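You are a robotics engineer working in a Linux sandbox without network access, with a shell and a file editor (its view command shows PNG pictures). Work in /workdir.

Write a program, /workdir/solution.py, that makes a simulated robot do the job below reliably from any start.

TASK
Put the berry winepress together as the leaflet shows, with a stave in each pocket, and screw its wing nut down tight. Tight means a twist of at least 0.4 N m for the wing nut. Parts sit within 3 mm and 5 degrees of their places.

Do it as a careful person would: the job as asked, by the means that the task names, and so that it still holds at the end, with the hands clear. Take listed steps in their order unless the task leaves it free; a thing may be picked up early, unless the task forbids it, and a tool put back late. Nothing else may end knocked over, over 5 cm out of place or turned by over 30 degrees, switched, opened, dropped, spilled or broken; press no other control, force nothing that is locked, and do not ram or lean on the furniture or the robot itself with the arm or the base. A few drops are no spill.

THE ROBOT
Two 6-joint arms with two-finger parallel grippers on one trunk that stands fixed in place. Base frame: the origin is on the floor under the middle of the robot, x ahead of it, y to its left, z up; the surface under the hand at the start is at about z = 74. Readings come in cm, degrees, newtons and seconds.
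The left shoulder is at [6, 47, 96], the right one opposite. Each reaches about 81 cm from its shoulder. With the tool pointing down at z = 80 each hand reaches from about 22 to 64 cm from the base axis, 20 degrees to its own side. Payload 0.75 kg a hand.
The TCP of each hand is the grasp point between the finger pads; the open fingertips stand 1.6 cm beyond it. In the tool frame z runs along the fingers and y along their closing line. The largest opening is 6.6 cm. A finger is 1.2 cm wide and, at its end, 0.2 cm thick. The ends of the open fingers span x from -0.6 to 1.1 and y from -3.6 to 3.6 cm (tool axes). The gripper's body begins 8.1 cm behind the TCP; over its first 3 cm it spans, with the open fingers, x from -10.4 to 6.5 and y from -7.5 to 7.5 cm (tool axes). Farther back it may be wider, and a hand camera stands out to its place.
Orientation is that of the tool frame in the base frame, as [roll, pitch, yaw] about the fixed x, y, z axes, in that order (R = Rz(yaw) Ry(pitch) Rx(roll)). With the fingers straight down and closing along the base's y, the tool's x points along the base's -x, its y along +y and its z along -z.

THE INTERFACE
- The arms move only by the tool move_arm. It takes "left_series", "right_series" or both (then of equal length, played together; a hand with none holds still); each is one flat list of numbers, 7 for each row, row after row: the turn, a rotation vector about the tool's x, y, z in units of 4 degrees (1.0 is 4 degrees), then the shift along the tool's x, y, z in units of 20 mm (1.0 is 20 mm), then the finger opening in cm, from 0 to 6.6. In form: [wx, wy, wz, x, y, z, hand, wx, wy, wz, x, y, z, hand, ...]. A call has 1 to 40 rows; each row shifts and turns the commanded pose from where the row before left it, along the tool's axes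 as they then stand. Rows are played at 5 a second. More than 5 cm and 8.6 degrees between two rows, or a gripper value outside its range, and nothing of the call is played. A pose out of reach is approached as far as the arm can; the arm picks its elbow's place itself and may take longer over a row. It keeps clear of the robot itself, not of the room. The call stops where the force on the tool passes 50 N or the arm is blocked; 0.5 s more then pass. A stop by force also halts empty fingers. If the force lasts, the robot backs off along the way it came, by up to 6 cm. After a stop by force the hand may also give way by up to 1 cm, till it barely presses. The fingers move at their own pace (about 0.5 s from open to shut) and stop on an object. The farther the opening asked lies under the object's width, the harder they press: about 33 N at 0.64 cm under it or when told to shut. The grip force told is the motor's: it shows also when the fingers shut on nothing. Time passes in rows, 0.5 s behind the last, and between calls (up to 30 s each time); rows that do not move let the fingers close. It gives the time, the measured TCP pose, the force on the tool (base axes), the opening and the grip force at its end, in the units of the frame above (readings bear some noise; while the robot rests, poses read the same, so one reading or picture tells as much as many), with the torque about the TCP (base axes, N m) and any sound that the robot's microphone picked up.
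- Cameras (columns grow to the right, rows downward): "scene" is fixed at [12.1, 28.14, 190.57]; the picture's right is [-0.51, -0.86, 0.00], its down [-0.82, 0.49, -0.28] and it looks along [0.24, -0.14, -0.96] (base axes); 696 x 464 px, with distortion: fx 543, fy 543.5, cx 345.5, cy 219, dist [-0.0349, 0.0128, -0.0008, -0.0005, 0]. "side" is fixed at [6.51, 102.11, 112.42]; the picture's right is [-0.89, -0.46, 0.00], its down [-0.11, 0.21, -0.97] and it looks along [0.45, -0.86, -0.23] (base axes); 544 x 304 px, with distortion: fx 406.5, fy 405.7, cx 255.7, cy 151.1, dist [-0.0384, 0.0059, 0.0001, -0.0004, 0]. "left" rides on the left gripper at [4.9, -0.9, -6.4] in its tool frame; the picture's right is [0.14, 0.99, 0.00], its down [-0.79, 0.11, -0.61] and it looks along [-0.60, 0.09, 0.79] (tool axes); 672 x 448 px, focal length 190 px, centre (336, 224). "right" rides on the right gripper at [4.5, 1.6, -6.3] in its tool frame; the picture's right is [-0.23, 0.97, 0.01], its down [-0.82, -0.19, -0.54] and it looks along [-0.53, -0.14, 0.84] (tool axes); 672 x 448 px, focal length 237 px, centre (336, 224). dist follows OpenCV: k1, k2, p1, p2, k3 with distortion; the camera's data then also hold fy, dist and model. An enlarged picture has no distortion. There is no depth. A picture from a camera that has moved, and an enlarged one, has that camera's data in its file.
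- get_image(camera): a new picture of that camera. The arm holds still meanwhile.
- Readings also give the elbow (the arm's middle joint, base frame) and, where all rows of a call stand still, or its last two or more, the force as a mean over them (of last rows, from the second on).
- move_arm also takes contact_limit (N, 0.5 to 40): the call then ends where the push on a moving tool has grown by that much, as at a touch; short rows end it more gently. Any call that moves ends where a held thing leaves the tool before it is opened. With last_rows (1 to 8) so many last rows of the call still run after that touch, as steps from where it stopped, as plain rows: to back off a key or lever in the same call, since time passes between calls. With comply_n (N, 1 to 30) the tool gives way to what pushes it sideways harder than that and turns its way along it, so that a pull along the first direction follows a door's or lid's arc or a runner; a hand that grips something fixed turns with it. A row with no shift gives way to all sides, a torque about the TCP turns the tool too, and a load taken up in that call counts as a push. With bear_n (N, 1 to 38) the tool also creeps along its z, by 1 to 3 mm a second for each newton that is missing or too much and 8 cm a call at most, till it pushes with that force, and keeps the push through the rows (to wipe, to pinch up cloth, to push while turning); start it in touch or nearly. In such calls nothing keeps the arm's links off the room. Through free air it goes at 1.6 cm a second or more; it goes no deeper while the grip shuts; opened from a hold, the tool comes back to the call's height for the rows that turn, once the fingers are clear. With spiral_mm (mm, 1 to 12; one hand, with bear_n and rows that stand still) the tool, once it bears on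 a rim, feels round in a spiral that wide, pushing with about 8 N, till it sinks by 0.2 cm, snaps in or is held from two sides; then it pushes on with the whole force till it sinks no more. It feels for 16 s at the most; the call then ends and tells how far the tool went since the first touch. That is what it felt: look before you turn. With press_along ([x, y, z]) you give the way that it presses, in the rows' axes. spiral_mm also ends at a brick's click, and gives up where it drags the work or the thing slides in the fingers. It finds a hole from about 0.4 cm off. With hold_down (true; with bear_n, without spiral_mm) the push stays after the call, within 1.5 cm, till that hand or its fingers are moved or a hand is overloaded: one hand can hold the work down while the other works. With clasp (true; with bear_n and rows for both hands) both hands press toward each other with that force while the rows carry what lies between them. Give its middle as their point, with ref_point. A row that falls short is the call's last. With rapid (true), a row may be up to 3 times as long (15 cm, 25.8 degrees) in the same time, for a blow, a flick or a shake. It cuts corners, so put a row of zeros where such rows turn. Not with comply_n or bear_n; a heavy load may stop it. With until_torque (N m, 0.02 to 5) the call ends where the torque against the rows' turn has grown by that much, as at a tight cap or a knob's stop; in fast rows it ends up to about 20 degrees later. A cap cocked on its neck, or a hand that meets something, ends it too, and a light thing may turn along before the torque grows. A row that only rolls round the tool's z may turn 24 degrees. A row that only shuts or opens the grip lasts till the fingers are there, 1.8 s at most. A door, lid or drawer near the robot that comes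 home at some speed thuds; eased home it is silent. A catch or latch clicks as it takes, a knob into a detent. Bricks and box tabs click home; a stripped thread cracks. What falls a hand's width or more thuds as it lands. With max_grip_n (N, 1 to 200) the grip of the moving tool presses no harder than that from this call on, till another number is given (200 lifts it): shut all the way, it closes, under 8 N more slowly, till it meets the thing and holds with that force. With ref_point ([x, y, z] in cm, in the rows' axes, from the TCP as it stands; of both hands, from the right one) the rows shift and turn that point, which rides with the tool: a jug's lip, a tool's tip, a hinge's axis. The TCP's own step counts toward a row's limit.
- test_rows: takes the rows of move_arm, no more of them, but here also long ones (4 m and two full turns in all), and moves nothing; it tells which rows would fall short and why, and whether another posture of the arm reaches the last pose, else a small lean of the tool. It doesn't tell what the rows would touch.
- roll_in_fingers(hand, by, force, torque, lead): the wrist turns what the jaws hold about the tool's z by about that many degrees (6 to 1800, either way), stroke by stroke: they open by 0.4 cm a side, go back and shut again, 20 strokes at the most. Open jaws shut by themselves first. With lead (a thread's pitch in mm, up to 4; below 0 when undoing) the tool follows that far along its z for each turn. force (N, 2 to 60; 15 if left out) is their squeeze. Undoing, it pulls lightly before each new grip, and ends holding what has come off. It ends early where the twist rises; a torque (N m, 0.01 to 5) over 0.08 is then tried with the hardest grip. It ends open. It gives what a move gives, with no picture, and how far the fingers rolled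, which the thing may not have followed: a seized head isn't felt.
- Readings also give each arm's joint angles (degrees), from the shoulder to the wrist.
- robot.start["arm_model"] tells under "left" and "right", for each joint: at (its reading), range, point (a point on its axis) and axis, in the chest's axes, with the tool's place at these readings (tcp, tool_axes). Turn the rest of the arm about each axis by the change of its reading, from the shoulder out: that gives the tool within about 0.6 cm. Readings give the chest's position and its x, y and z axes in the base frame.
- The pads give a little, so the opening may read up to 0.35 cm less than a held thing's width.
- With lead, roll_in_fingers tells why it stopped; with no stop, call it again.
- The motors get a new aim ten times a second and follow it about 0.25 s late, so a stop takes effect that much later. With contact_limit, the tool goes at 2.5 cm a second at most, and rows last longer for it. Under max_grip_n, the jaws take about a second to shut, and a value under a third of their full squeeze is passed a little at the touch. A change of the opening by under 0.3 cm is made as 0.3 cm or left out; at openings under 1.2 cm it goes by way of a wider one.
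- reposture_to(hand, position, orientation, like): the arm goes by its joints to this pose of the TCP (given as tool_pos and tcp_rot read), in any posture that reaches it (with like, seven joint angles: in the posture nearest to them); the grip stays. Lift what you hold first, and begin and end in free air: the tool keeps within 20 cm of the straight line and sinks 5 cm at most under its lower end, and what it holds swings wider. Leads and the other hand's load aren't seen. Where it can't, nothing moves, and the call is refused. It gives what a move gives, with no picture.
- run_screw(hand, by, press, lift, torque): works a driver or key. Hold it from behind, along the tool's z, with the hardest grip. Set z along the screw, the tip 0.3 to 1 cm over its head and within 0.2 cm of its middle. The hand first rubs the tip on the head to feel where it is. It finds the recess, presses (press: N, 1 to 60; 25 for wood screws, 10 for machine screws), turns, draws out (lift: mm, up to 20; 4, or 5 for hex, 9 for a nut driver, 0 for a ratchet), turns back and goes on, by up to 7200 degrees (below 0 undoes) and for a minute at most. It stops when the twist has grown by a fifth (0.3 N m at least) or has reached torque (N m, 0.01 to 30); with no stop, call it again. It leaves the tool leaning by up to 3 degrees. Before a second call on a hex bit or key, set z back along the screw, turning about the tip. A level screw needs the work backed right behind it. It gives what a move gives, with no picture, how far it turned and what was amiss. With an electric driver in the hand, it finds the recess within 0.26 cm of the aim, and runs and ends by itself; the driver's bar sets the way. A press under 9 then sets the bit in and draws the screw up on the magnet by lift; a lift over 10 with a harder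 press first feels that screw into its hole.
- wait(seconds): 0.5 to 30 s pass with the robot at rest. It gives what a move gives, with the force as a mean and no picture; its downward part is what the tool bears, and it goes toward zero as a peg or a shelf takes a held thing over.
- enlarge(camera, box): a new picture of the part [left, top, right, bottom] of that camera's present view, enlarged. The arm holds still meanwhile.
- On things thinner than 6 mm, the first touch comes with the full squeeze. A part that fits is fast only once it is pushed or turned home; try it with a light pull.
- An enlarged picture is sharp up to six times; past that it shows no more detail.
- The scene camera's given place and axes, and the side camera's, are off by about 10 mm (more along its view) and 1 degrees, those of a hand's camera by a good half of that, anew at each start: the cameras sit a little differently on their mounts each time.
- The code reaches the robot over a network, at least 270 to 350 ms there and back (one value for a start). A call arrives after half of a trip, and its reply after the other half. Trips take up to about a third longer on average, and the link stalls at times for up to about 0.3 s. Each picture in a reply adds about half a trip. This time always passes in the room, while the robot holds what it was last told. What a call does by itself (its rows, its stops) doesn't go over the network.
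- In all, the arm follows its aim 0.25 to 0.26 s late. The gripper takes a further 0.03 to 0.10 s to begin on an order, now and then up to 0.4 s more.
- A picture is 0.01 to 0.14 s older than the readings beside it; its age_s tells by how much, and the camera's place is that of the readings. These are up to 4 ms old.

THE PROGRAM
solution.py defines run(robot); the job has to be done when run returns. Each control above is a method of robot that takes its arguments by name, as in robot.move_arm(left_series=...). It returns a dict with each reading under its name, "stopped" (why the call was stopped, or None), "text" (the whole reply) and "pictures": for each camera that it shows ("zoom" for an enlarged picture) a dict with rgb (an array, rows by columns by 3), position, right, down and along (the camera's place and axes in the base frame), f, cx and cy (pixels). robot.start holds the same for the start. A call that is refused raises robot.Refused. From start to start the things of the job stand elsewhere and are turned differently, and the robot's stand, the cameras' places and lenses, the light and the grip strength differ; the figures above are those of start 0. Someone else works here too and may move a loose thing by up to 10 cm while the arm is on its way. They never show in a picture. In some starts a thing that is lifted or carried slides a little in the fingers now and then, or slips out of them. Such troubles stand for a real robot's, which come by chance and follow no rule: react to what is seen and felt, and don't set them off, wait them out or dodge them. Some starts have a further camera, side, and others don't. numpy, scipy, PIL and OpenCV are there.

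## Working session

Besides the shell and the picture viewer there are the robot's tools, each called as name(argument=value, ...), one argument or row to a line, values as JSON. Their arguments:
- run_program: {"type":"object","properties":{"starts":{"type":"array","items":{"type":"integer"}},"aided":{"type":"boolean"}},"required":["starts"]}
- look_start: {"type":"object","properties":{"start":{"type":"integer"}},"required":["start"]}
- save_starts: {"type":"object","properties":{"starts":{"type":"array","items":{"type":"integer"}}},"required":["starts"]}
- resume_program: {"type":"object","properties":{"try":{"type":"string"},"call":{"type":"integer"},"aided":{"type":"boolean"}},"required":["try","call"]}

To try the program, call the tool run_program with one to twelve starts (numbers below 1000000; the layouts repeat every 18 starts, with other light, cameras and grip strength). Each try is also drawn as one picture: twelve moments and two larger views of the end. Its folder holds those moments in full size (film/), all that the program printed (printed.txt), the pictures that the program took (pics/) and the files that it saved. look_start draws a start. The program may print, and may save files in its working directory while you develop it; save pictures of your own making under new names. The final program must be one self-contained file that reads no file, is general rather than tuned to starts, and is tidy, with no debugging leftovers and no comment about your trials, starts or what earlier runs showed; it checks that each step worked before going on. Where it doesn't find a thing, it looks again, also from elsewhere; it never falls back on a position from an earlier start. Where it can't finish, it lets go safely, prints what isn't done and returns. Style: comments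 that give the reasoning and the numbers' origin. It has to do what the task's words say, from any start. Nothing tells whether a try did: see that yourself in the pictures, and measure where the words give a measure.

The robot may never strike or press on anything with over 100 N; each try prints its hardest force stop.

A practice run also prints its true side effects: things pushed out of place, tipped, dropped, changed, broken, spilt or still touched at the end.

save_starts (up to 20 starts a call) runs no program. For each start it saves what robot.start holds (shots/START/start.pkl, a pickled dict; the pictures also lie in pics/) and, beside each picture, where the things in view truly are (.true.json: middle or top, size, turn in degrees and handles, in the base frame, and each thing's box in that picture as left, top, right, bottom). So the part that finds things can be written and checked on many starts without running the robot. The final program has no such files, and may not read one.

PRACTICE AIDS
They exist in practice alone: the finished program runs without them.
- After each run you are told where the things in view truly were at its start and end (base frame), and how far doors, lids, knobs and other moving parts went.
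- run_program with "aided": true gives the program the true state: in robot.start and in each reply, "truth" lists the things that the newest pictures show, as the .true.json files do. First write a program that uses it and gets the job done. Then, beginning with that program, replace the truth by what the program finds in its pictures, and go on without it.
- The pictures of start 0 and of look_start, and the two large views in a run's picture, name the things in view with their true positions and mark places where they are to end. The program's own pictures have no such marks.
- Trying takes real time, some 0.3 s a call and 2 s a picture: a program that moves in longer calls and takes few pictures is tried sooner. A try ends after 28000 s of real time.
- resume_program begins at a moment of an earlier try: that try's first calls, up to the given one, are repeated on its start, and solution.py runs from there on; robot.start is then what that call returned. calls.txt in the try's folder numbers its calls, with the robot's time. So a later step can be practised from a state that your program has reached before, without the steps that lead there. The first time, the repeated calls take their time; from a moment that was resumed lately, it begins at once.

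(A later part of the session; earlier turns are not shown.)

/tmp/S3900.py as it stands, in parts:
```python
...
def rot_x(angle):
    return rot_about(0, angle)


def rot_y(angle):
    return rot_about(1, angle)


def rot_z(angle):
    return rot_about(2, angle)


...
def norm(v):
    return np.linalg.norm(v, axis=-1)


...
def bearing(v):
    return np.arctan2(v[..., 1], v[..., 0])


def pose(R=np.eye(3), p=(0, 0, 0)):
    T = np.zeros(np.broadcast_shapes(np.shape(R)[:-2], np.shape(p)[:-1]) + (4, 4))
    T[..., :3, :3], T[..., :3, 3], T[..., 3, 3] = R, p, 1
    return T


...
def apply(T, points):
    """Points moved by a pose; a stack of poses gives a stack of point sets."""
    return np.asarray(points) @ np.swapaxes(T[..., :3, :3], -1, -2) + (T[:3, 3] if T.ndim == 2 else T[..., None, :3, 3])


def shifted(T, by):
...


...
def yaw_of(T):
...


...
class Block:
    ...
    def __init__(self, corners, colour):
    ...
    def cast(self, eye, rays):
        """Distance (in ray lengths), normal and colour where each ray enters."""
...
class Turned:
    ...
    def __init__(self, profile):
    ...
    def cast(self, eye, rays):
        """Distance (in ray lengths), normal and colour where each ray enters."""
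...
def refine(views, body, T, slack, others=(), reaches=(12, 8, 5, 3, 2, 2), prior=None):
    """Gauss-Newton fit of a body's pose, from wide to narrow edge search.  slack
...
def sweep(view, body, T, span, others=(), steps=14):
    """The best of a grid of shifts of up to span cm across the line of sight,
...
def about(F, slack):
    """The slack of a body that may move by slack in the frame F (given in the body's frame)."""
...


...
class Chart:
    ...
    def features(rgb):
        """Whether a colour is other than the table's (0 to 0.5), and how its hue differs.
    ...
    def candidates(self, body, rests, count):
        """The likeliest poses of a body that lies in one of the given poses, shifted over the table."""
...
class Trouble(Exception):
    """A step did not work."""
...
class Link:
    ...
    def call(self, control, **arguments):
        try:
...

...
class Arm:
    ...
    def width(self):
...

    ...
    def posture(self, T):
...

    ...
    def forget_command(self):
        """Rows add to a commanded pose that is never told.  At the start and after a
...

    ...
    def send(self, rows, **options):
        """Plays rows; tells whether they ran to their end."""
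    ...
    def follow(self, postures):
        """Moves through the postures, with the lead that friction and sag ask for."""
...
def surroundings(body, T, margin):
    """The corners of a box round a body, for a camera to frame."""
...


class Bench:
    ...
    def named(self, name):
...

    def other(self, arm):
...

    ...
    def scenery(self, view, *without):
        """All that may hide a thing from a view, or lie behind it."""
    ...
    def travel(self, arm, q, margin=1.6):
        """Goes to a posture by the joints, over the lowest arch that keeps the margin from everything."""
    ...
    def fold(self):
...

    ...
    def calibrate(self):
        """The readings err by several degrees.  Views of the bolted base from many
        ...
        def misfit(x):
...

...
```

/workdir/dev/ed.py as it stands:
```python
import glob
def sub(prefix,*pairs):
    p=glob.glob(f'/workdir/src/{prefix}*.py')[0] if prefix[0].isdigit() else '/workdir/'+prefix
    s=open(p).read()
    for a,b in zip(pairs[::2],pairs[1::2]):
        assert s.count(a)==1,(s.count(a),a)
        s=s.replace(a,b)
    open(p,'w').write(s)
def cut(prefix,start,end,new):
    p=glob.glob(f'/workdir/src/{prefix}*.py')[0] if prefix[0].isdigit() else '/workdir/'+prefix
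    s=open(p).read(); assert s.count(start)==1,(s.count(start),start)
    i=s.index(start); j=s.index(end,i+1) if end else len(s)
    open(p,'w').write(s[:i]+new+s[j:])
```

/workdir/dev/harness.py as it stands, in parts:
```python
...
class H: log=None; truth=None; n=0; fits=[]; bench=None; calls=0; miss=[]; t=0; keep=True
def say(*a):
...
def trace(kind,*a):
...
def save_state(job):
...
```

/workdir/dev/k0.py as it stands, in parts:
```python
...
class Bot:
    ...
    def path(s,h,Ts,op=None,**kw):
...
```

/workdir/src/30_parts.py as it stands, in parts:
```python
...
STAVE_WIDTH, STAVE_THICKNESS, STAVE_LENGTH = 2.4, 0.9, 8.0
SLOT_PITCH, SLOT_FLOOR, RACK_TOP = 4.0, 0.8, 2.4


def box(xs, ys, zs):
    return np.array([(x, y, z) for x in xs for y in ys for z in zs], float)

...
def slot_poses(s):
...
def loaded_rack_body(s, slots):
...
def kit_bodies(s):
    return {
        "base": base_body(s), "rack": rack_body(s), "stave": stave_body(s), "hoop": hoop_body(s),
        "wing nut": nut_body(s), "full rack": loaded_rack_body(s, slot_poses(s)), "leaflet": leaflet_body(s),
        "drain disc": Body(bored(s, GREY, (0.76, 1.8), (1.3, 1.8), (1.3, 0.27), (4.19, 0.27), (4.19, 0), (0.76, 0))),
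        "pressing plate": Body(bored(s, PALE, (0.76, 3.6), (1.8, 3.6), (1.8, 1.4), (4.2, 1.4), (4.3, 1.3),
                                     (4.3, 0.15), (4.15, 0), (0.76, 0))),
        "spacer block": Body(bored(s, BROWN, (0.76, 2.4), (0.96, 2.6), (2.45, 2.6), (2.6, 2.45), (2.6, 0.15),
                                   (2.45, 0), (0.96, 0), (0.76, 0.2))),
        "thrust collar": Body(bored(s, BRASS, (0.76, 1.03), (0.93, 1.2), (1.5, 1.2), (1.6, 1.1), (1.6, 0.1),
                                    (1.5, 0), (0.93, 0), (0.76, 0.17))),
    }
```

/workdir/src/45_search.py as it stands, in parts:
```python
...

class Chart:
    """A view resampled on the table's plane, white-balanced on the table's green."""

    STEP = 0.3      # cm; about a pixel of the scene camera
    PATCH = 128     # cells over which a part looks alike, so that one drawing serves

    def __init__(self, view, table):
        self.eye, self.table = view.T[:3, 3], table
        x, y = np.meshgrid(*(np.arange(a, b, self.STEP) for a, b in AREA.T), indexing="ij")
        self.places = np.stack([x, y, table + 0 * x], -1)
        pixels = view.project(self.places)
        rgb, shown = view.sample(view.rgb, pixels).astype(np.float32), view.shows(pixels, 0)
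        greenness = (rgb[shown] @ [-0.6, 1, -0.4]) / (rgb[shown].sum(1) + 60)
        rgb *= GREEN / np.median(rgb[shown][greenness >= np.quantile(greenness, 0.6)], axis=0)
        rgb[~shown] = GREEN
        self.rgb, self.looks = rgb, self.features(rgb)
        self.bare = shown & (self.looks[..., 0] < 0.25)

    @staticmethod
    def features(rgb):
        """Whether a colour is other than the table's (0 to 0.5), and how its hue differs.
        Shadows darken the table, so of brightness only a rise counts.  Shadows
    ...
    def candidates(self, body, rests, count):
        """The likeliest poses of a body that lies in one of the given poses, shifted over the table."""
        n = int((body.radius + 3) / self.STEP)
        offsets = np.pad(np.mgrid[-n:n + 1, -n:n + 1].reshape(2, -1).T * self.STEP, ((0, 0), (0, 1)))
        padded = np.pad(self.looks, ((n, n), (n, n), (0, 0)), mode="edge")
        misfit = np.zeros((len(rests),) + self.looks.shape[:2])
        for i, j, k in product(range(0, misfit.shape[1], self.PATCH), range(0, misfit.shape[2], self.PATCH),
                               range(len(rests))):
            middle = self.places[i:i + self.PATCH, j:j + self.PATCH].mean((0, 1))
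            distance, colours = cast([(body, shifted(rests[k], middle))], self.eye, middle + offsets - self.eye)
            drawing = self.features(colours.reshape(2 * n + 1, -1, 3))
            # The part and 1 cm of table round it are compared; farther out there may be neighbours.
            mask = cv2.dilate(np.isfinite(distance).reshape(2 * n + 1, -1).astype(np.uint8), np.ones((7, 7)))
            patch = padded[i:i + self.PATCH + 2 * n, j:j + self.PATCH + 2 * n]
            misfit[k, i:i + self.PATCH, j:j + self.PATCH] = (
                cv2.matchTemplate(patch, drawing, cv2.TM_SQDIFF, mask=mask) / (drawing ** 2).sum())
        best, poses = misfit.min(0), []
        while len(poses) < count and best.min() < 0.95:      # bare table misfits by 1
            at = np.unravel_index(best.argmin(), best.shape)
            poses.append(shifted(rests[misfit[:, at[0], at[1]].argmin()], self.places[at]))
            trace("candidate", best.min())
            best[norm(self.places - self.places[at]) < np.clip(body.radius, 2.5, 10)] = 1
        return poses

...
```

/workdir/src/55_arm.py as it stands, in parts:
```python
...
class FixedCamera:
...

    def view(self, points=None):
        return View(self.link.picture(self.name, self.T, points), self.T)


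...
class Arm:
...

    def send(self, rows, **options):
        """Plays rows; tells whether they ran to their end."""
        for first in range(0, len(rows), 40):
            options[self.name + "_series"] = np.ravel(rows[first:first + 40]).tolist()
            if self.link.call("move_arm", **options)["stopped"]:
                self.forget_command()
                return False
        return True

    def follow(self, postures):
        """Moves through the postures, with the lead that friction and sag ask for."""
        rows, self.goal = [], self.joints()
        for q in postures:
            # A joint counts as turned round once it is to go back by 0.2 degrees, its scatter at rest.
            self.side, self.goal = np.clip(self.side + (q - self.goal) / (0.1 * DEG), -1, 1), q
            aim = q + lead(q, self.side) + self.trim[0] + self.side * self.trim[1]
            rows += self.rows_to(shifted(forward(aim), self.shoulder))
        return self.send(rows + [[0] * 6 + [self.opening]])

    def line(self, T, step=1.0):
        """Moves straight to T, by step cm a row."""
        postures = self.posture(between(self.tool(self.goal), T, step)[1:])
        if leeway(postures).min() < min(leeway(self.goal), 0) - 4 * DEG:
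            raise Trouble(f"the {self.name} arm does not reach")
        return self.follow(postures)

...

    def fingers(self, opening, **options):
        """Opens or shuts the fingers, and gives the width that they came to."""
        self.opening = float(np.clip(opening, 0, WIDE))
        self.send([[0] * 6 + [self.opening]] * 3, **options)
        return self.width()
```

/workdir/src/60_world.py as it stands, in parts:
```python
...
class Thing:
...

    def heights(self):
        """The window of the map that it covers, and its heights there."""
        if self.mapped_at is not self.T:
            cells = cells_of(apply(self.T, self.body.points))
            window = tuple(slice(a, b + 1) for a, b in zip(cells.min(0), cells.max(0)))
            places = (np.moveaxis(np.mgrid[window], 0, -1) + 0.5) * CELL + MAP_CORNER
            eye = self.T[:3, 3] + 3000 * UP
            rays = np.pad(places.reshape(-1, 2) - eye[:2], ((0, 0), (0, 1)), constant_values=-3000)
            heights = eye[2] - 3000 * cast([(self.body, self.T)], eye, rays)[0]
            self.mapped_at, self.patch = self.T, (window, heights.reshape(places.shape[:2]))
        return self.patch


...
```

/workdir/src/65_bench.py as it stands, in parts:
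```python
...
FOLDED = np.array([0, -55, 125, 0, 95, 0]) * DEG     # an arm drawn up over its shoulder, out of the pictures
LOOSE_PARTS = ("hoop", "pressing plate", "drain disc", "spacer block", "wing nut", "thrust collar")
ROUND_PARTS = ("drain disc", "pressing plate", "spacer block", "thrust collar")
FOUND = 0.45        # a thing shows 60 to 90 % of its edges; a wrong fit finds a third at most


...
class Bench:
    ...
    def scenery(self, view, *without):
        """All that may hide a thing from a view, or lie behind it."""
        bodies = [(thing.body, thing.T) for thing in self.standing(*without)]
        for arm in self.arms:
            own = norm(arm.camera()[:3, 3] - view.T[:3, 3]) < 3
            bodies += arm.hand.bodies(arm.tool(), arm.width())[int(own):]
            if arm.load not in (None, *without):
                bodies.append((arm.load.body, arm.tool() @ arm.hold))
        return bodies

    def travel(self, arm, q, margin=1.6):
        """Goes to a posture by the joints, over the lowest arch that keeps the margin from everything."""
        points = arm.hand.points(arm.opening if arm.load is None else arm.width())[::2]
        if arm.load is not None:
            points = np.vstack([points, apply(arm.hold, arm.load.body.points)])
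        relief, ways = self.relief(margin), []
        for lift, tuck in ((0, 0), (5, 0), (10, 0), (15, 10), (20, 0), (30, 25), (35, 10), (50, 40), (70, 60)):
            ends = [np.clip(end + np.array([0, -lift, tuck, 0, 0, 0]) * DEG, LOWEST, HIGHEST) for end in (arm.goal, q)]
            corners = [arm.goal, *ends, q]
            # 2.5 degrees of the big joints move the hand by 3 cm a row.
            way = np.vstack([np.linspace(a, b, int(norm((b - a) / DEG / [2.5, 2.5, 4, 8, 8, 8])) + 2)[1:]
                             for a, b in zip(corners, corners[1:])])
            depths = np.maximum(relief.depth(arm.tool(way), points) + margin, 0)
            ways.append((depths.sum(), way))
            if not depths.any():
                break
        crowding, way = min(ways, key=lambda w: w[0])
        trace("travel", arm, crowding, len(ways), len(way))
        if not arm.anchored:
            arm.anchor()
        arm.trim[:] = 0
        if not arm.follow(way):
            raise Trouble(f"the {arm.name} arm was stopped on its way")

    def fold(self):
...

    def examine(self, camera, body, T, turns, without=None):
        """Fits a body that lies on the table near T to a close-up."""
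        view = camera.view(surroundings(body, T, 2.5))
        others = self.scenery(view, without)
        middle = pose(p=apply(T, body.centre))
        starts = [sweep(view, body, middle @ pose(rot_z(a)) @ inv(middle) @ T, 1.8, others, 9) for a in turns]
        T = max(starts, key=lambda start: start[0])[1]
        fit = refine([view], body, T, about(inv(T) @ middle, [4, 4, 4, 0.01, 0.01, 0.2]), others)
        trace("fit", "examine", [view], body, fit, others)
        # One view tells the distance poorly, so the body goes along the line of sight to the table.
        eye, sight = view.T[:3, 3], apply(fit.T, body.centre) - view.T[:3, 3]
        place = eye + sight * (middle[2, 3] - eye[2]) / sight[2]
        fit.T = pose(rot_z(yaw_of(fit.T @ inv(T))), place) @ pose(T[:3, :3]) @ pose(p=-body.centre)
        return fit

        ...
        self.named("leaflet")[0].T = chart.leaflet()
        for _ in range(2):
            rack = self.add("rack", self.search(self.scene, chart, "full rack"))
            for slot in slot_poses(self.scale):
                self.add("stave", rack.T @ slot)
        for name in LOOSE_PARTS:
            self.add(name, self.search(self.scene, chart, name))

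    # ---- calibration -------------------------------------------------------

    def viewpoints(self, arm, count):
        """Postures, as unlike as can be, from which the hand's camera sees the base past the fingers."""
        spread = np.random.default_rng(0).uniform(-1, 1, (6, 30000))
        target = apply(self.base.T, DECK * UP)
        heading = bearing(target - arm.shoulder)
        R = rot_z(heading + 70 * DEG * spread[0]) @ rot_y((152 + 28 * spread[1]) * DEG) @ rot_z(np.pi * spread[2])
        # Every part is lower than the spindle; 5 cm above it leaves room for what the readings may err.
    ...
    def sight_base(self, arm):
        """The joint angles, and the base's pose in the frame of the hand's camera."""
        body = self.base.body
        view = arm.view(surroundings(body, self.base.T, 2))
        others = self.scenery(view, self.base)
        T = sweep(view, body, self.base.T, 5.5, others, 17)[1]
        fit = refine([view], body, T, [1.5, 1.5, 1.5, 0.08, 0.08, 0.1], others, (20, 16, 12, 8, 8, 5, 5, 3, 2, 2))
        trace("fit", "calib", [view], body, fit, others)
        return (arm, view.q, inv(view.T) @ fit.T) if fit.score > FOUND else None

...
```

```bash
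cd /workdir
cd dev && python3 - <<'EOF'
from ed import *
sub('45','''    STEP = 0.3      # cm; about a pixel of the scene camera
    PATCH = 128     # cells over which a part looks alike, so that one drawing serves
''','''    STEP = 0.3      # cm; about a pixel of the scene camera
''',
'''    def __init__(self, view, table):
        self.eye, self.table = view.T[:3, 3], table''','''    def __init__(self, view, table, known=()):
        self.eye = view.T[:3, 3]''',
'''        self.bare = shown & (self.looks[..., 0] < 0.25)
''','''        self.bare = shown & (self.looks[..., 0] < 0.25)
        # Known things are painted over with table, so that they neither look like a part nor spoil its likeness.
        covered = np.isfinite(cast(known, self.eye, self.places.reshape(-1, 3) - self.eye)[0]).reshape(x.shape)
        self.looks[widened(covered, 2)] = 0
''',
'''

class Chart:''','''

def widened(mask, cells):
    return cv2.dilate(mask.astype(np.uint8), np.ones((2 * cells + 1, 2 * cells + 1))) > 0


class Chart:''')
cut('45','        for i, j, k in product(range(0, misfit.shape[1]','        best, poses =','''        size = int((self.eye[2] - self.places[0, 0, 2]) / 3 / self.STEP)    # within 20 degrees, one drawing serves
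        for i, j, k in product(range(0, misfit.shape[1], size), range(0, misfit.shape[2], size), range(len(rests))):
            middle = self.places[i:i + size, j:j + size].mean((0, 1))
            distance, colours = cast([(body, shifted(rests[k], middle))], self.eye, middle + offsets - self.eye)
            drawing = self.features(colours.reshape(2 * n + 1, -1, 3))
            # The part and 1 cm of table round it are compared; farther out there may be neighbours.
            mask = widened(np.isfinite(distance).reshape(2 * n + 1, -1), 3).astype(np.uint8)
            patch = padded[i:i + size + 2 * n, j:j + size + 2 * n]
            misfit[k, i:i + size, j:j + size] = (
                cv2.matchTemplate(patch, drawing, cv2.TM_SQDIFF, mask=mask) / (drawing ** 2).sum())
''')
cut('65','    def examine(self','    # ---- calibration','''    def lookouts(self):
        """The cameras to search with: the scene camera, then each hand's from two places high over the table."""
        self.fold()
        yield self.scene
        for arm, place in product(self.arms, ([28, 14, 112], [30, 42, 112])):
            self.travel(self.other(arm), FOLDED)
            place = place * np.sign(arm.shoulder)
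            heading = bearing(place - arm.shoulder) / 2
            self.travel(arm, arm.posture(pose(rot_z(heading) @ rot_y(165 * DEG), place)))
            arm.fingers(WIDE)
            yield arm

    def examine(self, camera, body, T, turns):
        """Fits a body that lies on the table near T to a close-up."""
        view = camera.view(surroundings(body, T, 2.5))
        others = self.scenery(view)
        middle = pose(p=apply(T, body.centre))
        starts = [sweep(view, body, middle @ pose(rot_z(a)) @ inv(middle) @ T, 1.8, others, 9) for a in turns]
        T = max(starts, key=lambda start: start[0])[1]
        fit = refine([view], body, T, about(inv(T) @ middle, [4, 4, 4, 0.01, 0.01, 0.2]), others)
        trace("fit", "examine", [view], body, fit, others)
        # One view tells the distance poorly, so the body goes along the line of sight to the table.
        eye, sight = view.T[:3, 3], apply(fit.T, body.centre) - view.T[:3, 3]
        place = eye + sight * (middle[2, 3] - eye[2]) / sight[2]
        fit.T = pose(rot_z(yaw_of(fit.T @ inv(T))), place) @ pose(T[:3, :3]) @ pose(p=-body.centre)
        return fit

    def search(self, name, body=None):
        """The pose of a thing that lies on the table and is none of the known ones, or None."""
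        body, best = body or self.kit[name], Fit(None)
        turns = np.arange(-90, 90, 10) if name == "hoop" else [0] if name in ROUND_PARTS else np.arange(-30, 31, 6)
        for camera in self.lookouts():
            view = camera.view()
            chart = Chart(view, self.table, self.scenery(view))
            for T in chart.candidates(body, rests(name, body), 6):
                best = max(best, self.examine(camera, body, T, np.multiply(turns, DEG)), key=lambda fit: fit.score)
                if best.score > FOUND + 0.1:
                    break
            if best.score > FOUND:
                break
        return best.T if best.score > SEEN else None

    def survey(self):
        """Finds everything.  A loose part that is not found now is searched again at its turn."""
        self.fold()
        leaflet = self.add("leaflet", Chart(self.scene.view(), self.table).leaflet())
        self.base = self.add("base", self.search("base"))
        if self.base.T is None:
            raise Trouble("the base of the press is not to be seen")
        self.calibrate()
        self.chart = Chart(self.scene.view(), self.table)
        leaflet.T = self.chart.leaflet()
        slots = slot_poses(self.scale)
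        for _ in range(2):
            rack = self.add("rack", self.search("rack", loaded_rack_body(self.scale, slots)))
            for slot in slots:
                self.add("stave", None if rack.T is None else rack.T @ slot)
        for name in LOOSE_PARTS:
            self.add(name, self.search(name))

''')
sub('65','''FOUND = 0.45        # a thing shows 60 to 90 % of its edges; a wrong fit finds a third at most
''','''
# A thing shows 60 to 90 % of its edges against the table, and half of them against
# other things; a wrong fit finds less than a quarter.
FOUND, SEEN = 0.45, 0.3
''',
'''        T = sweep(view, body, self.base.T, 5.5, others, 17)[1]
''','''        sight = self.base.T[:3, 3] - view.T[:3, 3]
        starts = [sweep(view, body, shifted(self.base.T, share * sight), 5.5, others, 17) for share in (-0.1, 0, 0.1)]
        T = max(starts, key=lambda start: start[0])[1]
''',
'''        for arm in self.arms:
            if norm(arm.goal - FOLDED) > 0.1:
                self.travel(arm, FOLDED, 3)
''','''        for arm in self.arms:
            self.travel(arm, FOLDED)
''',
'''        points = arm.hand.points(arm.opening if arm.load is None else arm.width())[::2]
        if arm.load is not None:
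            points = np.vstack([points, apply(arm.hold, arm.load.body.points)])
        relief, ways = self.relief(margin), []
''','''        if norm(q - arm.goal) < 0.1 * DEG:
            return
        relief, points, ways = self.relief(margin), arm.points(), []
''','margin=1.6','margin=BERTH',
'''        if not arm.follow(way):
            raise Trouble(f"the {arm.name} arm was stopped on its way")
''','''        arm.follow(way)
''',
'''ROUND_PARTS = ("drain disc", "pressing plate", "spacer block", "thrust collar")
''','''BERTH = 1.6         # the room that a travelling hand keeps; it strays 1 cm from its way at most
''',
'''LOOSE_PARTS = ("hoop", "pressing plate", "drain disc", "spacer block", "wing nut", "thrust collar")
''','')
sub('30',''' "full rack": loaded_rack_body(s, slot_poses(s)),''','',
'''SLOT_PITCH, SLOT_FLOOR, RACK_TOP = 4.0, 0.8, 2.4
''','''SLOT_PITCH, SLOT_FLOOR, RACK_TOP = 4.0, 0.8, 2.4

LOOSE_PARTS = ("hoop", "pressing plate", "drain disc", "spacer block", "wing nut", "thrust collar")    # large ones first
ROUND_PARTS = ("drain disc", "pressing plate", "spacer block", "thrust collar")
''')
open('../src/30_parts.py','a').write('''

def rests(name, body):
    """The ways in which a thing may lie on a table at the origin, turned in steps that a search can tell apart."""
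    if name != "stave":
        step, period = {"rack": (15, 360), "wing nut": (22.5, 180), "hoop": (30, 180)}.get(name, (360, 360))
        return pose(rot_z(np.arange(0, period, step) * DEG))
    faces = [rot_x(-90 * DEG), rot_x(-90 * DEG) @ rot_z(90 * DEG), np.eye(3)]
    poses = [pose(R, -(R @ body.centre) * [1, 1, 0] - (body.points @ R[2]).min() * UP) for R in faces]
    return np.array([pose(rot_z(yaw * DEG)) @ T for T in poses for yaw in range(0, 180, 15)])
''')
sub('55','''        """Plays rows; tells whether they ran to their end."""
        for first in range(0, len(rows), 40):
            options[self.name + "_series"] = np.ravel(rows[first:first + 40]).tolist()
            if self.link.call("move_arm", **options)["stopped"]:
                self.forget_command()
                return False
        return True
''','''        for first in range(0, len(rows), 40):
            series = np.ravel(rows[first:first + 40]).tolist()
            stopped = self.link.call("move_arm", **{self.name + "_series": series})["stopped"]
            if stopped:
                self.forget_command()
                raise Trouble(stopped)
''','def send(self, rows, **options):','def send(self, rows):','        return self.send(rows + ','        self.send(rows + ','        return self.follow(postures)','        self.follow(postures)',
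'def fingers(self, opening, **options):','def fingers(self, opening):','] * 3, **options)','] * 3)',
'''    def view(self, points=None):
        picture''','''    def points(self):
        """Points on the hand and its load, in the tool frame."""
        if self.load is None:
            return self.hand.points(self.opening)
        return np.vstack([self.hand.points(self.width()), apply(self.hold, self.load.points())])

    def view(self, points=None):
        picture''')
sub('60','''    def heights(self):''','''    def points(self):
        """Points on it, and its origin, so that a ring counts as closed."""
        return np.vstack([self.body.points, np.zeros(3)])

    def heights(self):''')
EOF
cd ..; cat > solution.py <<'EOF'
import sys; sys.path.insert(0,'/workdir/dev')
from harness import *
@guarded
def run(robot):
    H.keep=False
    b=H.bench=Bench(robot); b.survey(); b.link.call('wait',seconds=.5); save_state(None)
    for t in robot.start['truth']:
        d=[apply(x.T,x.body.centre)-t['centre'] for x in b.named(t['name']) if x.T is not None]
        say('ERR',t['name'],min(d,key=norm) if d else None, round(min(map(norm,d)),2) if d else 99)
    say('shut',b.arms[0].fingers(0),b.arms[1].fingers(0))
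EOF
python3 -c "import solution"
```

```text
(no output)
```

run_program(
  starts=[0,2,3,4,5,6,7,8,9],
  aided=true,
)

```text
start 0: the program ran to its end; ended at 230 s after 82 calls; force stops 0; side effects: none; picture: runs/025_start0/film.png
truly, at the start (base frame, cm): stave middle [46.3, 46.4, 78.7], turned 70.0 degrees; stave middle [44.9, 42.7, 78.7], turned 70.0 degrees; stave middle [43.6, 39.0, 78.7], turned 70.0 degrees; stave middle [42.2, 35.3, 78.7], turned 70.0 degrees; stave middle [40.9, 31.6, 78.7], turned 70.0 degrees; stave middle [34.2, -1.2, 78.7], turned 95.0 degrees; stave middle [34.6, -5.2, 78.7], turned 95.0 degrees; stave middle [35.0, -9.1, 78.7], turned 95.0 degrees; stave middle [35.3, -13.0, 78.7], turned -85.0 degrees; stave middle [35.7, -17.0, 78.7], turned 95.0 degrees; drain disc middle [57.0, 51.8, 74.9], turned -55.0 degrees; pressing plate middle [50.0, -14.0, 75.8], turned 139.0 degrees; spacer block middle [43.1, -32.9, 75.3], turned -158.0 degrees; thrust collar middle [58.9, -18.6, 74.6], turned -49.0 degrees; hoop middle [35.9, 15.3, 75.8], turned -161.0 degrees; wing nut middle [56.7, -29.6, 75.7], turned 54.0 degrees
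truly, at the end (base frame, cm): stave middle [46.3, 46.4, 78.7], turned 70.0 degrees; stave middle [44.9, 42.7, 78.7], turned 70.0 degrees; stave middle [43.6, 39.0, 78.7], turned 70.0 degrees; stave middle [42.2, 35.3, 78.7], turned 70.0 degrees; stave middle [40.9, 31.6, 78.7], turned 70.0 degrees; stave middle [34.2, -1.2, 78.7], turned 95.0 degrees; stave middle [34.6, -5.2, 78.7], turned 95.0 degrees; stave middle [35.0, -9.1, 78.7], turned 95.0 degrees; stave middle [35.3, -13.0, 78.7], turned -85.0 degrees; stave middle [35.7, -17.0, 78.7], turned 95.0 degrees; drain disc middle [57.0, 51.8, 74.9], turned -55.0 degrees; pressing plate middle [50.0, -14.0, 75.8], turned 139.0 degrees; spacer block middle [43.1, -32.9, 75.3], turned -158.0 degrees; thrust collar middle [58.9, -18.6, 74.6], turned -49.0 degrees; hoop middle [35.9, 15.3, 75.8], turned -161.0 degrees; wing nut middle [56.7, -29.6, 75.7], turned 54.0 degrees

start 2: the program ran to its end; ended at 253 s after 88 calls; force stops 0; side effects: none; picture: runs/025_start2/film.png
truly, at the start (base frame, cm): stave middle [45.8, 37.9, 78.2], turned -98.0 degrees; stave middle [45.1, 34.0, 78.2], turned 81.0 degrees; stave middle [44.5, 30.1, 78.2], turned 81.0 degrees; stave middle [43.9, 26.1, 78.2], turned 81.0 degrees; stave middle [43.3, 22.2, 78.2], turned 81.0 degrees; stave middle [42.7, -22.7, 78.2], turned 68.0 degrees; stave middle [41.2, -26.4, 78.2], turned 68.0 degrees; stave middle [39.7, -30.1, 78.2], turned 68.0 degrees; stave middle [38.2, -33.8, 78.2], turned -115.0 degrees; stave middle [36.7, -37.5, 78.2], turned 68.0 degrees; drain disc middle [64.4, 45.5, 74.3], turned 25.0 degrees; pressing plate middle [52.8, -23.8, 75.2], turned 138.0 degrees; spacer block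 middle [28.4, -32.5, 74.7], turned -117.0 degrees; thrust collar middle [59.4, -35.5, 74.0], turned -16.0 degrees; hoop middle [58.2, 15.0, 75.2], turned -157.0 degrees; wing nut middle [35.8, -6.6, 75.1], turned 80.0 degrees
truly, at the end (base frame, cm): stave middle [45.8, 37.9, 78.2], turned -98.0 degrees; stave middle [45.1, 34.0, 78.2], turned 81.0 degrees; stave middle [44.5, 30.1, 78.2], turned 81.0 degrees; stave middle [43.9, 26.1, 78.2], turned 81.0 degrees; stave middle [43.3, 22.2, 78.2], turned 81.0 degrees; stave middle [42.7, -22.7, 78.2], turned 68.0 degrees; stave middle [41.2, -26.4, 78.2], turned 68.0 degrees; stave middle [39.7, -30.1, 78.2], turned 68.0 degrees; stave middle [38.2, -33.8, 78.2], turned -115.0 degrees; stave middle [36.7, -37.5, 78.2], turned 68.0 degrees; drain disc middle [64.4, 45.5, 74.3], turned 25.0 degrees; pressing plate middle [52.8, -23.8, 75.2], turned 138.0 degrees; spacer block middle [28.4, -32.5, 74.7], turned -117.0 degrees; thrust collar middle [59.4, -35.5, 74.0], turned -16.0 degrees; hoop middle [58.2, 15.0, 75.2], turned -157.0 degrees; wing nut middle [35.8, -6.6, 75.1], turned 80.0 degrees

start 3: the program ran to its end; ended at 291 s after 95 calls; force stops 0; side effects: none; picture: runs/025_start3/film.png
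truly, at the start (base frame, cm): stave middle [28.9, 38.9, 79.4], turned 111.0 degrees; stave middle [30.3, 35.3, 79.4], turned 111.0 degrees; stave middle [31.8, 31.6, 79.4], turned 111.0 degrees; stave middle [33.2, 28.0, 79.4], turned 111.0 degrees; stave middle [34.6, 24.3, 79.4], turned 109.0 degrees; stave middle [36.5, -10.6, 79.4], turned 98.0 degrees; stave middle [37.3, -14.4, 79.4], turned 101.0 degrees; stave middle [38.1, -18.2, 79.4], turned 101.0 degrees; stave middle [38.9, -22.1, 79.4], turned 101.0 degrees; stave middle [39.6, -25.9, 79.4], turned 101.0 degrees; drain disc middle [46.7, 35.7, 75.5], turned -67.0 degrees; pressing plate middle [33.4, 9.7, 76.4], turned 73.0 degrees; spacer block middle [43.9, -39.8, 75.9], turned 158.0 degrees; thrust collar middle [44.0, -4.2, 75.2], turned 56.0 degrees; hoop middle [66.4, -38.5, 76.4], turned -127.0 degrees; wing nut middle [50.8, -5.6, 76.3], turned 68.0 degrees
truly, at the end (base frame, cm): stave middle [28.9, 38.9, 79.4], turned 111.0 degrees; stave middle [30.3, 35.3, 79.4], turned 111.0 degrees; stave middle [31.8, 31.6, 79.4], turned 111.0 degrees; stave middle [33.2, 28.0, 79.4], turned 111.0 degrees; stave middle [34.6, 24.3, 79.4], turned 109.0 degrees; stave middle [36.5, -10.6, 79.4], turned 98.0 degrees; stave middle [37.3, -14.4, 79.4], turned 101.0 degrees; stave middle [38.1, -18.2, 79.4], turned 101.0 degrees; stave middle [38.9, -22.1, 79.4], turned 101.0 degrees; stave middle [39.6, -25.9, 79.4], turned 101.0 degrees; drain disc middle [46.7, 35.7, 75.5], turned -67.0 degrees; pressing plate middle [33.4, 9.7, 76.4], turned 73.0 degrees; spacer block middle [43.9, -39.8, 75.9], turned 158.0 degrees; thrust collar middle [44.0, -4.2, 75.2], turned 56.0 degrees; hoop middle [66.4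, -38.5, 76.4], turned -127.0 degrees; wing nut middle [50.8, -5.6, 76.3], turned 68.0 degrees

start 4: the program ran to its end; ended at 293 s after 100 calls; force stops 0; side effects: none; picture: runs/025_start4/film.png
truly, at the start (base frame, cm): stave middle [30.1, 42.7, 78.1], turned 103.0 degrees; stave middle [31.0, 38.9, 78.1], turned 103.0 degrees; stave middle [31.9, 35.0, 78.1], turned 103.0 degrees; stave middle [32.9, 31.1, 78.1], turned 103.0 degrees; stave middle [33.8, 27.3, 78.1], turned 103.0 degrees; stave middle [36.9, -13.7, 78.1], turned 91.0 degrees; stave middle [36.9, -17.6, 78.1], turned 90.0 degrees; stave middle [36.9, -21.6, 78.1], turned 90.0 degrees; stave middle [36.9, -25.6, 78.1], turned 90.0 degrees; stave middle [36.9, -29.5, 78.1], turned 90.0 degrees; drain disc middle [31.9, 9.2, 74.3], turned -63.0 degrees; pressing plate middle [64.3, -16.2, 75.2], turned -30.0 degrees; spacer block middle [65.5, -40.2, 74.7], turned 15.0 degrees; thrust collar middle [46.1, -19.0, 74.0], turned 34.0 degrees; hoop middle [50.4, 32.4, 75.2], turned -151.0 degrees; wing nut middle [60.8, -30.1, 75.1], turned 105.0 degrees
truly, at the end (base frame, cm): stave middle [30.1, 42.7, 78.1], turned 103.0 degrees; stave middle [31.0, 38.9, 78.1], turned 103.0 degrees; stave middle [31.9, 35.0, 78.1], turned 103.0 degrees; stave middle [32.9, 31.1, 78.1], turned 103.0 degrees; stave middle [33.8, 27.3, 78.1], turned 103.0 degrees; stave middle [36.9, -13.7, 78.1], turned 91.0 degrees; stave middle [36.9, -17.6, 78.1], turned 90.0 degrees; stave middle [36.9, -21.6, 78.1], turned 90.0 degrees; stave middle [36.9, -25.6, 78.1], turned 90.0 degrees; stave middle [36.9, -29.5, 78.1], turned 90.0 degrees; drain disc middle [31.9, 9.2, 74.3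], turned -63.0 degrees; pressing plate middle [64.3, -16.2, 75.2], turned -30.0 degrees; spacer block middle [65.5, -40.2, 74.7], turned 15.0 degrees; thrust collar middle [46.1, -19.0, 74.0], turned 34.0 degrees; hoop middle [50.4, 32.4, 75.2], turned -151.0 degrees; wing nut middle [60.8, -30.1, 75.1], turned 105.0 degrees

start 5: the program ran to its end; ended at 248 s after 82 calls; force stops 0; side effects: none; picture: runs/025_start5/film.png
truly, at the start (base frame, cm): stave middle [42.0, 32.0, 79.4], turned 58.0 degrees; stave middle [39.9, 28.5, 79.4], turned 58.0 degrees; stave middle [37.7, 25.0, 79.4], turned 58.0 degrees; stave middle [35.5, 21.5, 79.4], turned 58.0 degrees; stave middle [33.4, 18.0, 79.4], turned 59.0 degrees; stave middle [44.6, -13.3, 79.4], turned 71.0 degrees; stave middle [43.1, -17.1, 79.4], turned 70.0 degrees; stave middle [41.7, -21.0, 79.4], turned 73.0 degrees; stave middle [40.3, -24.8, 79.4], turned 70.0 degrees; stave middle [38.8, -28.7, 79.4], turned -113.0 degrees; drain disc middle [43.6, 46.8, 75.4], turned -24.0 degrees; pressing plate middle [54.0, -42.3, 76.3], turned 171.0 degrees; spacer block middle [43.0, -44.0, 75.8], turned -61.0 degrees; thrust collar middle [62.3, -40.8, 75.1], turned 28.0 degrees; hoop middle [31.5, 0.8, 76.3], turned -76.0 degrees; wing nut middle [65.6, -10.6, 76.2], turned -43.0 degrees
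truly, at the end (base frame, cm): stave middle [42.0, 32.0, 79.4], turned 58.0 degrees; stave middle [39.9, 28.5, 79.4], turned 58.0 degrees; stave middle [37.7, 25.0, 79.4], turned 58.0 degrees; stave middle [35.5, 21.5, 79.4], turned 58.0 degrees; stave middle [33.4, 18.0, 79.4], turned 59.0 degrees; stave middle [44.6, -13.3, 79.4], turned 71.0 degrees; stave middle [43.1, -17.1, 79.4], turned 70.0 degrees; stave middle [41.7, -21.0, 79.4], turned 73.0 degrees; stave middle [40.3, -24.8, 79.4], turned 70.0 degrees; stave middle [38.8, -28.7, 79.4], turned -113.0 degrees; drain disc middle [43.6, 46.8, 75.4], turned -24.0 degrees; pressing plate middle [54.0, -42.3, 76.3], turned 171.0 degrees; spacer block middle [43.0, -44.0, 75.8], turned -61.0 degrees; thrust collar middle [62.3, -40.8, 75.1], turned 28.0 degrees; hoop middle [31.5, 0.8, 76.3], turned -76.0 degrees; wing nut middle [65.6, -10.6, 76.2], turned -43.0 degrees

start 6: the program ran to its end; ended at 251 s after 84 calls; force stops 0; side effects: none; picture: runs/025_start6/film.png
truly, at the start (base frame, cm): stave middle [25.8, 46.9, 77.8], turned 105.0 degrees; stave middle [26.8, 43.1, 77.8], turned -76.0 degrees; stave middle [27.8, 39.3, 77.8], turned 105.0 degrees; stave middle [28.8, 35.5, 77.8], turned 103.0 degrees; stave middle [29.8, 31.7, 77.8], turned 101.0 degrees; stave middle [37.8, -0.8, 77.8], turned 45.0 degrees; stave middle [35.0, -3.6, 77.8], turned 45.0 degrees; stave middle [32.2, -6.4, 77.8], turned 45.0 degrees; stave middle [29.5, -9.2, 77.8], turned 45.0 degrees; stave middle [26.7, -12.0, 77.8], turned 42.0 degrees; drain disc middle [40.9, 57.3, 74.0], turned -84.0 degrees; pressing plate middle [57.6, -7.4, 74.9], turned 170.0 degrees; spacer block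 middle [29.1, -29.1, 74.4], turned -80.0 degrees; thrust collar middle [41.4, 4.3, 73.7], turned 166.0 degrees; hoop middle [46.8, 26.4, 74.9], turned 142.0 degrees; wing nut middle [56.8, 7.5, 74.8], turned -8.0 degrees
truly, at the end (base frame, cm): stave middle [25.8, 46.9, 77.8], turned 105.0 degrees; stave middle [26.8, 43.1, 77.8], turned -76.0 degrees; stave middle [27.8, 39.3, 77.8], turned 105.0 degrees; stave middle [28.8, 35.5, 77.8], turned 103.0 degrees; stave middle [29.8, 31.7, 77.8], turned 101.0 degrees; stave middle [37.8, -0.8, 77.8], turned 45.0 degrees; stave middle [35.0, -3.6, 77.8], turned 45.0 degrees; stave middle [32.2, -6.4, 77.8], turned 45.0 degrees; stave middle [29.5, -9.2, 77.8], turned 45.0 degrees; stave middle [26.7, -12.0, 77.8], turned 42.0 degrees; drain disc middle [40.9, 57.3, 74.0], turned -84.0 degrees; pressing plate middle [57.6, -7.4, 74.9], turned 170.0 degrees; spacer block middle [29.1, -29.1, 74.4], turned -80.0 degrees; thrust collar middle [41.4, 4.3, 73.7], turned 166.0 degrees; hoop middle [46.8, 26.4, 74.9], turned 142.0 degrees; wing nut middle [56.8, 7.5, 74.8], turned -8.0 degrees

start 7: the program ran to its end; ended at 247 s after 82 calls; force stops 0; side effects: none; picture: runs/025_start7/film.png
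truly, at the start (base frame, cm): stave middle [46.4, 26.4, 78.5], turned -76.0 degrees; stave middle [47.4, 22.5, 78.5], turned 106.0 degrees; stave middle [48.5, 18.7, 78.5], turned 106.0 degrees; stave middle [49.6, 14.8, 78.5], turned 106.0 degrees; stave middle [50.7, 11.0, 78.5], turned 106.0 degrees; stave middle [47.9, -28.1, 78.5], turned 65.0 degrees; stave middle [46.2, -31.8, 78.5], turned 65.0 degrees; stave middle [44.5, -35.4, 78.5], turned -112.0 degrees; stave middle [42.8, -39.0, 78.5], turned 65.0 degrees; stave middle [41.2, -42.6, 78.5], turned 65.0 degrees; drain disc middle [49.6, 39.0, 74.6], turned 133.0 degrees; pressing plate middle [63.8, -25.8, 75.5], turned 5.0 degrees; spacer block middle [31.2, -34.8, 75.0], turned 67.0 degrees; thrust collar middle [71.0, -37.7, 74.3], turned -106.0 degrees; hoop middle [39.4, 1.1, 75.5], turned -49.0 degrees; wing nut middle [46.8, -19.4, 75.4], turned -120.0 degrees
truly, at the end (base frame, cm): stave middle [46.4, 26.4, 78.5], turned -76.0 degrees; stave middle [47.4, 22.5, 78.5], turned 106.0 degrees; stave middle [48.5, 18.7, 78.5], turned 106.0 degrees; stave middle [49.6, 14.8, 78.5], turned 106.0 degrees; stave middle [50.7, 11.0, 78.5], turned 106.0 degrees; stave middle [47.9, -28.1, 78.5], turned 65.0 degrees; stave middle [46.2, -31.8, 78.5], turned 65.0 degrees; stave middle [44.5, -35.4, 78.5], turned -112.0 degrees; stave middle [42.8, -39.0, 78.5], turned 65.0 degrees; stave middle [41.2, -42.6, 78.5], turned 65.0 degrees; drain disc middle [49.6, 39.0, 74.6], turned 133.0 degrees; pressing plate middle [63.8, -25.8, 75.5], turned 5.0 degrees; spacer block middle [31.2, -34.8, 75.0], turned 67.0 degrees; thrust collar middle [71.0, -37.7, 74.3], turned -106.0 degrees; hoop middle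 [39.4, 1.1, 75.5], turned -49.0 degrees; wing nut middle [46.8, -19.4, 75.4], turned -120.0 degrees

start 8: the program ran to its end; ended at 235 s after 82 calls; force stops 0; side effects: none; picture: runs/025_start8/film.png
truly, at the start (base frame, cm): stave middle [38.8, 39.3, 78.7], turned 80.0 degrees; stave middle [38.1, 35.3, 78.7], turned -97.0 degrees; stave middle [37.5, 31.3, 78.7], turned 80.0 degrees; stave middle [36.8, 27.3, 78.7], turned 80.0 degrees; stave middle [36.1, 23.3, 78.7], turned 80.0 degrees; stave middle [34.1, -1.4, 78.7], turned -128.0 degrees; stave middle [31.4, -4.4, 78.7], turned 49.0 degrees; stave middle [28.7, -7.5, 78.7], turned 49.0 degrees; stave middle [26.0, -10.5, 78.7], turned 49.0 degrees; stave middle [23.3, -13.6, 78.7], turned -128.0 degrees; drain disc middle [52.5, 41.5, 74.7], turned 3.0 degrees; pressing plate middle [35.0, 13.1, 75.6], turned 89.0 degrees; spacer block middle [69.1, -22.9, 75.1], turned 39.0 degrees; thrust collar middle [25.5, -37.2, 74.4], turned 147.0 degrees; hoop middle [56.3, 24.1, 75.6], turned 154.0 degrees; wing nut middle [39.9, -49.1, 75.5], turned 135.0 degrees
truly, at the end (base frame, cm): stave middle [38.8, 39.3, 78.7], turned 80.0 degrees; stave middle [38.1, 35.3, 78.7], turned -97.0 degrees; stave middle [37.5, 31.3, 78.7], turned 80.0 degrees; stave middle [36.8, 27.3, 78.7], turned 80.0 degrees; stave middle [36.1, 23.3, 78.7], turned 80.0 degrees; stave middle [34.1, -1.4, 78.7], turned -128.0 degrees; stave middle [31.4, -4.4, 78.7], turned 49.0 degrees; stave middle [28.7, -7.5, 78.7], turned 49.0 degrees; stave middle [26.0, -10.5, 78.7], turned 49.0 degrees; stave middle [23.3, -13.6, 78.7], turned -128.0 degrees; drain disc middle [52.5, 41.5, 74.7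], turned 3.0 degrees; pressing plate middle [35.0, 13.1, 75.6], turned 89.0 degrees; spacer block middle [69.1, -22.9, 75.1], turned 39.0 degrees; thrust collar middle [25.5, -37.2, 74.4], turned 147.0 degrees; hoop middle [56.3, 24.1, 75.6], turned 154.0 degrees; wing nut middle [39.9, -49.1, 75.5], turned 135.0 degrees

start 9: the program ran to its end; ended at 250 s after 94 calls; force stops 0; side effects: none; picture: runs/025_start9/film.png
truly, at the start (base frame, cm): stave middle [34.6, 15.6, 78.9], turned 69.0 degrees; stave middle [33.3, 12.2, 78.9], turned 69.0 degrees; stave middle [32.0, 8.7, 78.9], turned 69.0 degrees; stave middle [30.7, 5.2, 78.9], turned 69.0 degrees; stave middle [29.3, 1.7, 78.9], turned 69.0 degrees; stave middle [24.3, -22.0, 78.9], turned 98.0 degrees; stave middle [24.8, -25.7, 78.9], turned 98.0 degrees; stave middle [25.3, -29.4, 78.9], turned 98.0 degrees; stave middle [25.9, -33.1, 78.9], turned 98.0 degrees; stave middle [26.4, -36.8, 78.9], turned 99.0 degrees; drain disc middle [56.2, -22.6, 75.2], turned 88.0 degrees; pressing plate middle [33.3, -10.1, 76.1], turned -1.0 degrees; spacer block middle [59.6, 28.7, 75.6], turned 128.0 degrees; thrust collar middle [40.4, -27.2, 74.9], turned -133.0 degrees; hoop middle [48.0, 8.0, 76.1], turned 13.0 degrees; wing nut middle [64.8, -51.9, 76.0], turned -14.0 degrees
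truly, at the end (base frame, cm): stave middle [34.6, 15.6, 78.9], turned 69.0 degrees; stave middle [33.3, 12.2, 78.9], turned 69.0 degrees; stave middle [32.0, 8.7, 78.9], turned 69.0 degrees; stave middle [30.7, 5.2, 78.9], turned 69.0 degrees; stave middle [29.3, 1.7, 78.9], turned 69.0 degrees; stave middle [24.3, -22.0, 78.9], turned 98.0 degrees; stave middle [24.8, -25.7, 78.9], turned 98.0 degrees; stave middle [25.3, -29.4, 78.9], turned 98.0 degrees; stave middle [25.9, -33.1, 78.9], turned 98.0 degrees; stave middle [26.4, -36.8, 78.9], turned 99.0 degrees; drain disc middle [56.2, -22.6, 75.2], turned 88.0 degrees; pressing plate middle [33.3, -10.1, 76.1], turned -1.0 degrees; spacer block middle [59.6, 28.7, 75.6], turned 128.0 degrees; thrust collar middle [40.4, -27.2, 74.9], turned -133.0 degrees; hoop middle [48.0, 8.0, 76.1], turned 13.0 degrees; wing nut middle [64.8, -51.9, 76.0], turned -14.0 degrees
```

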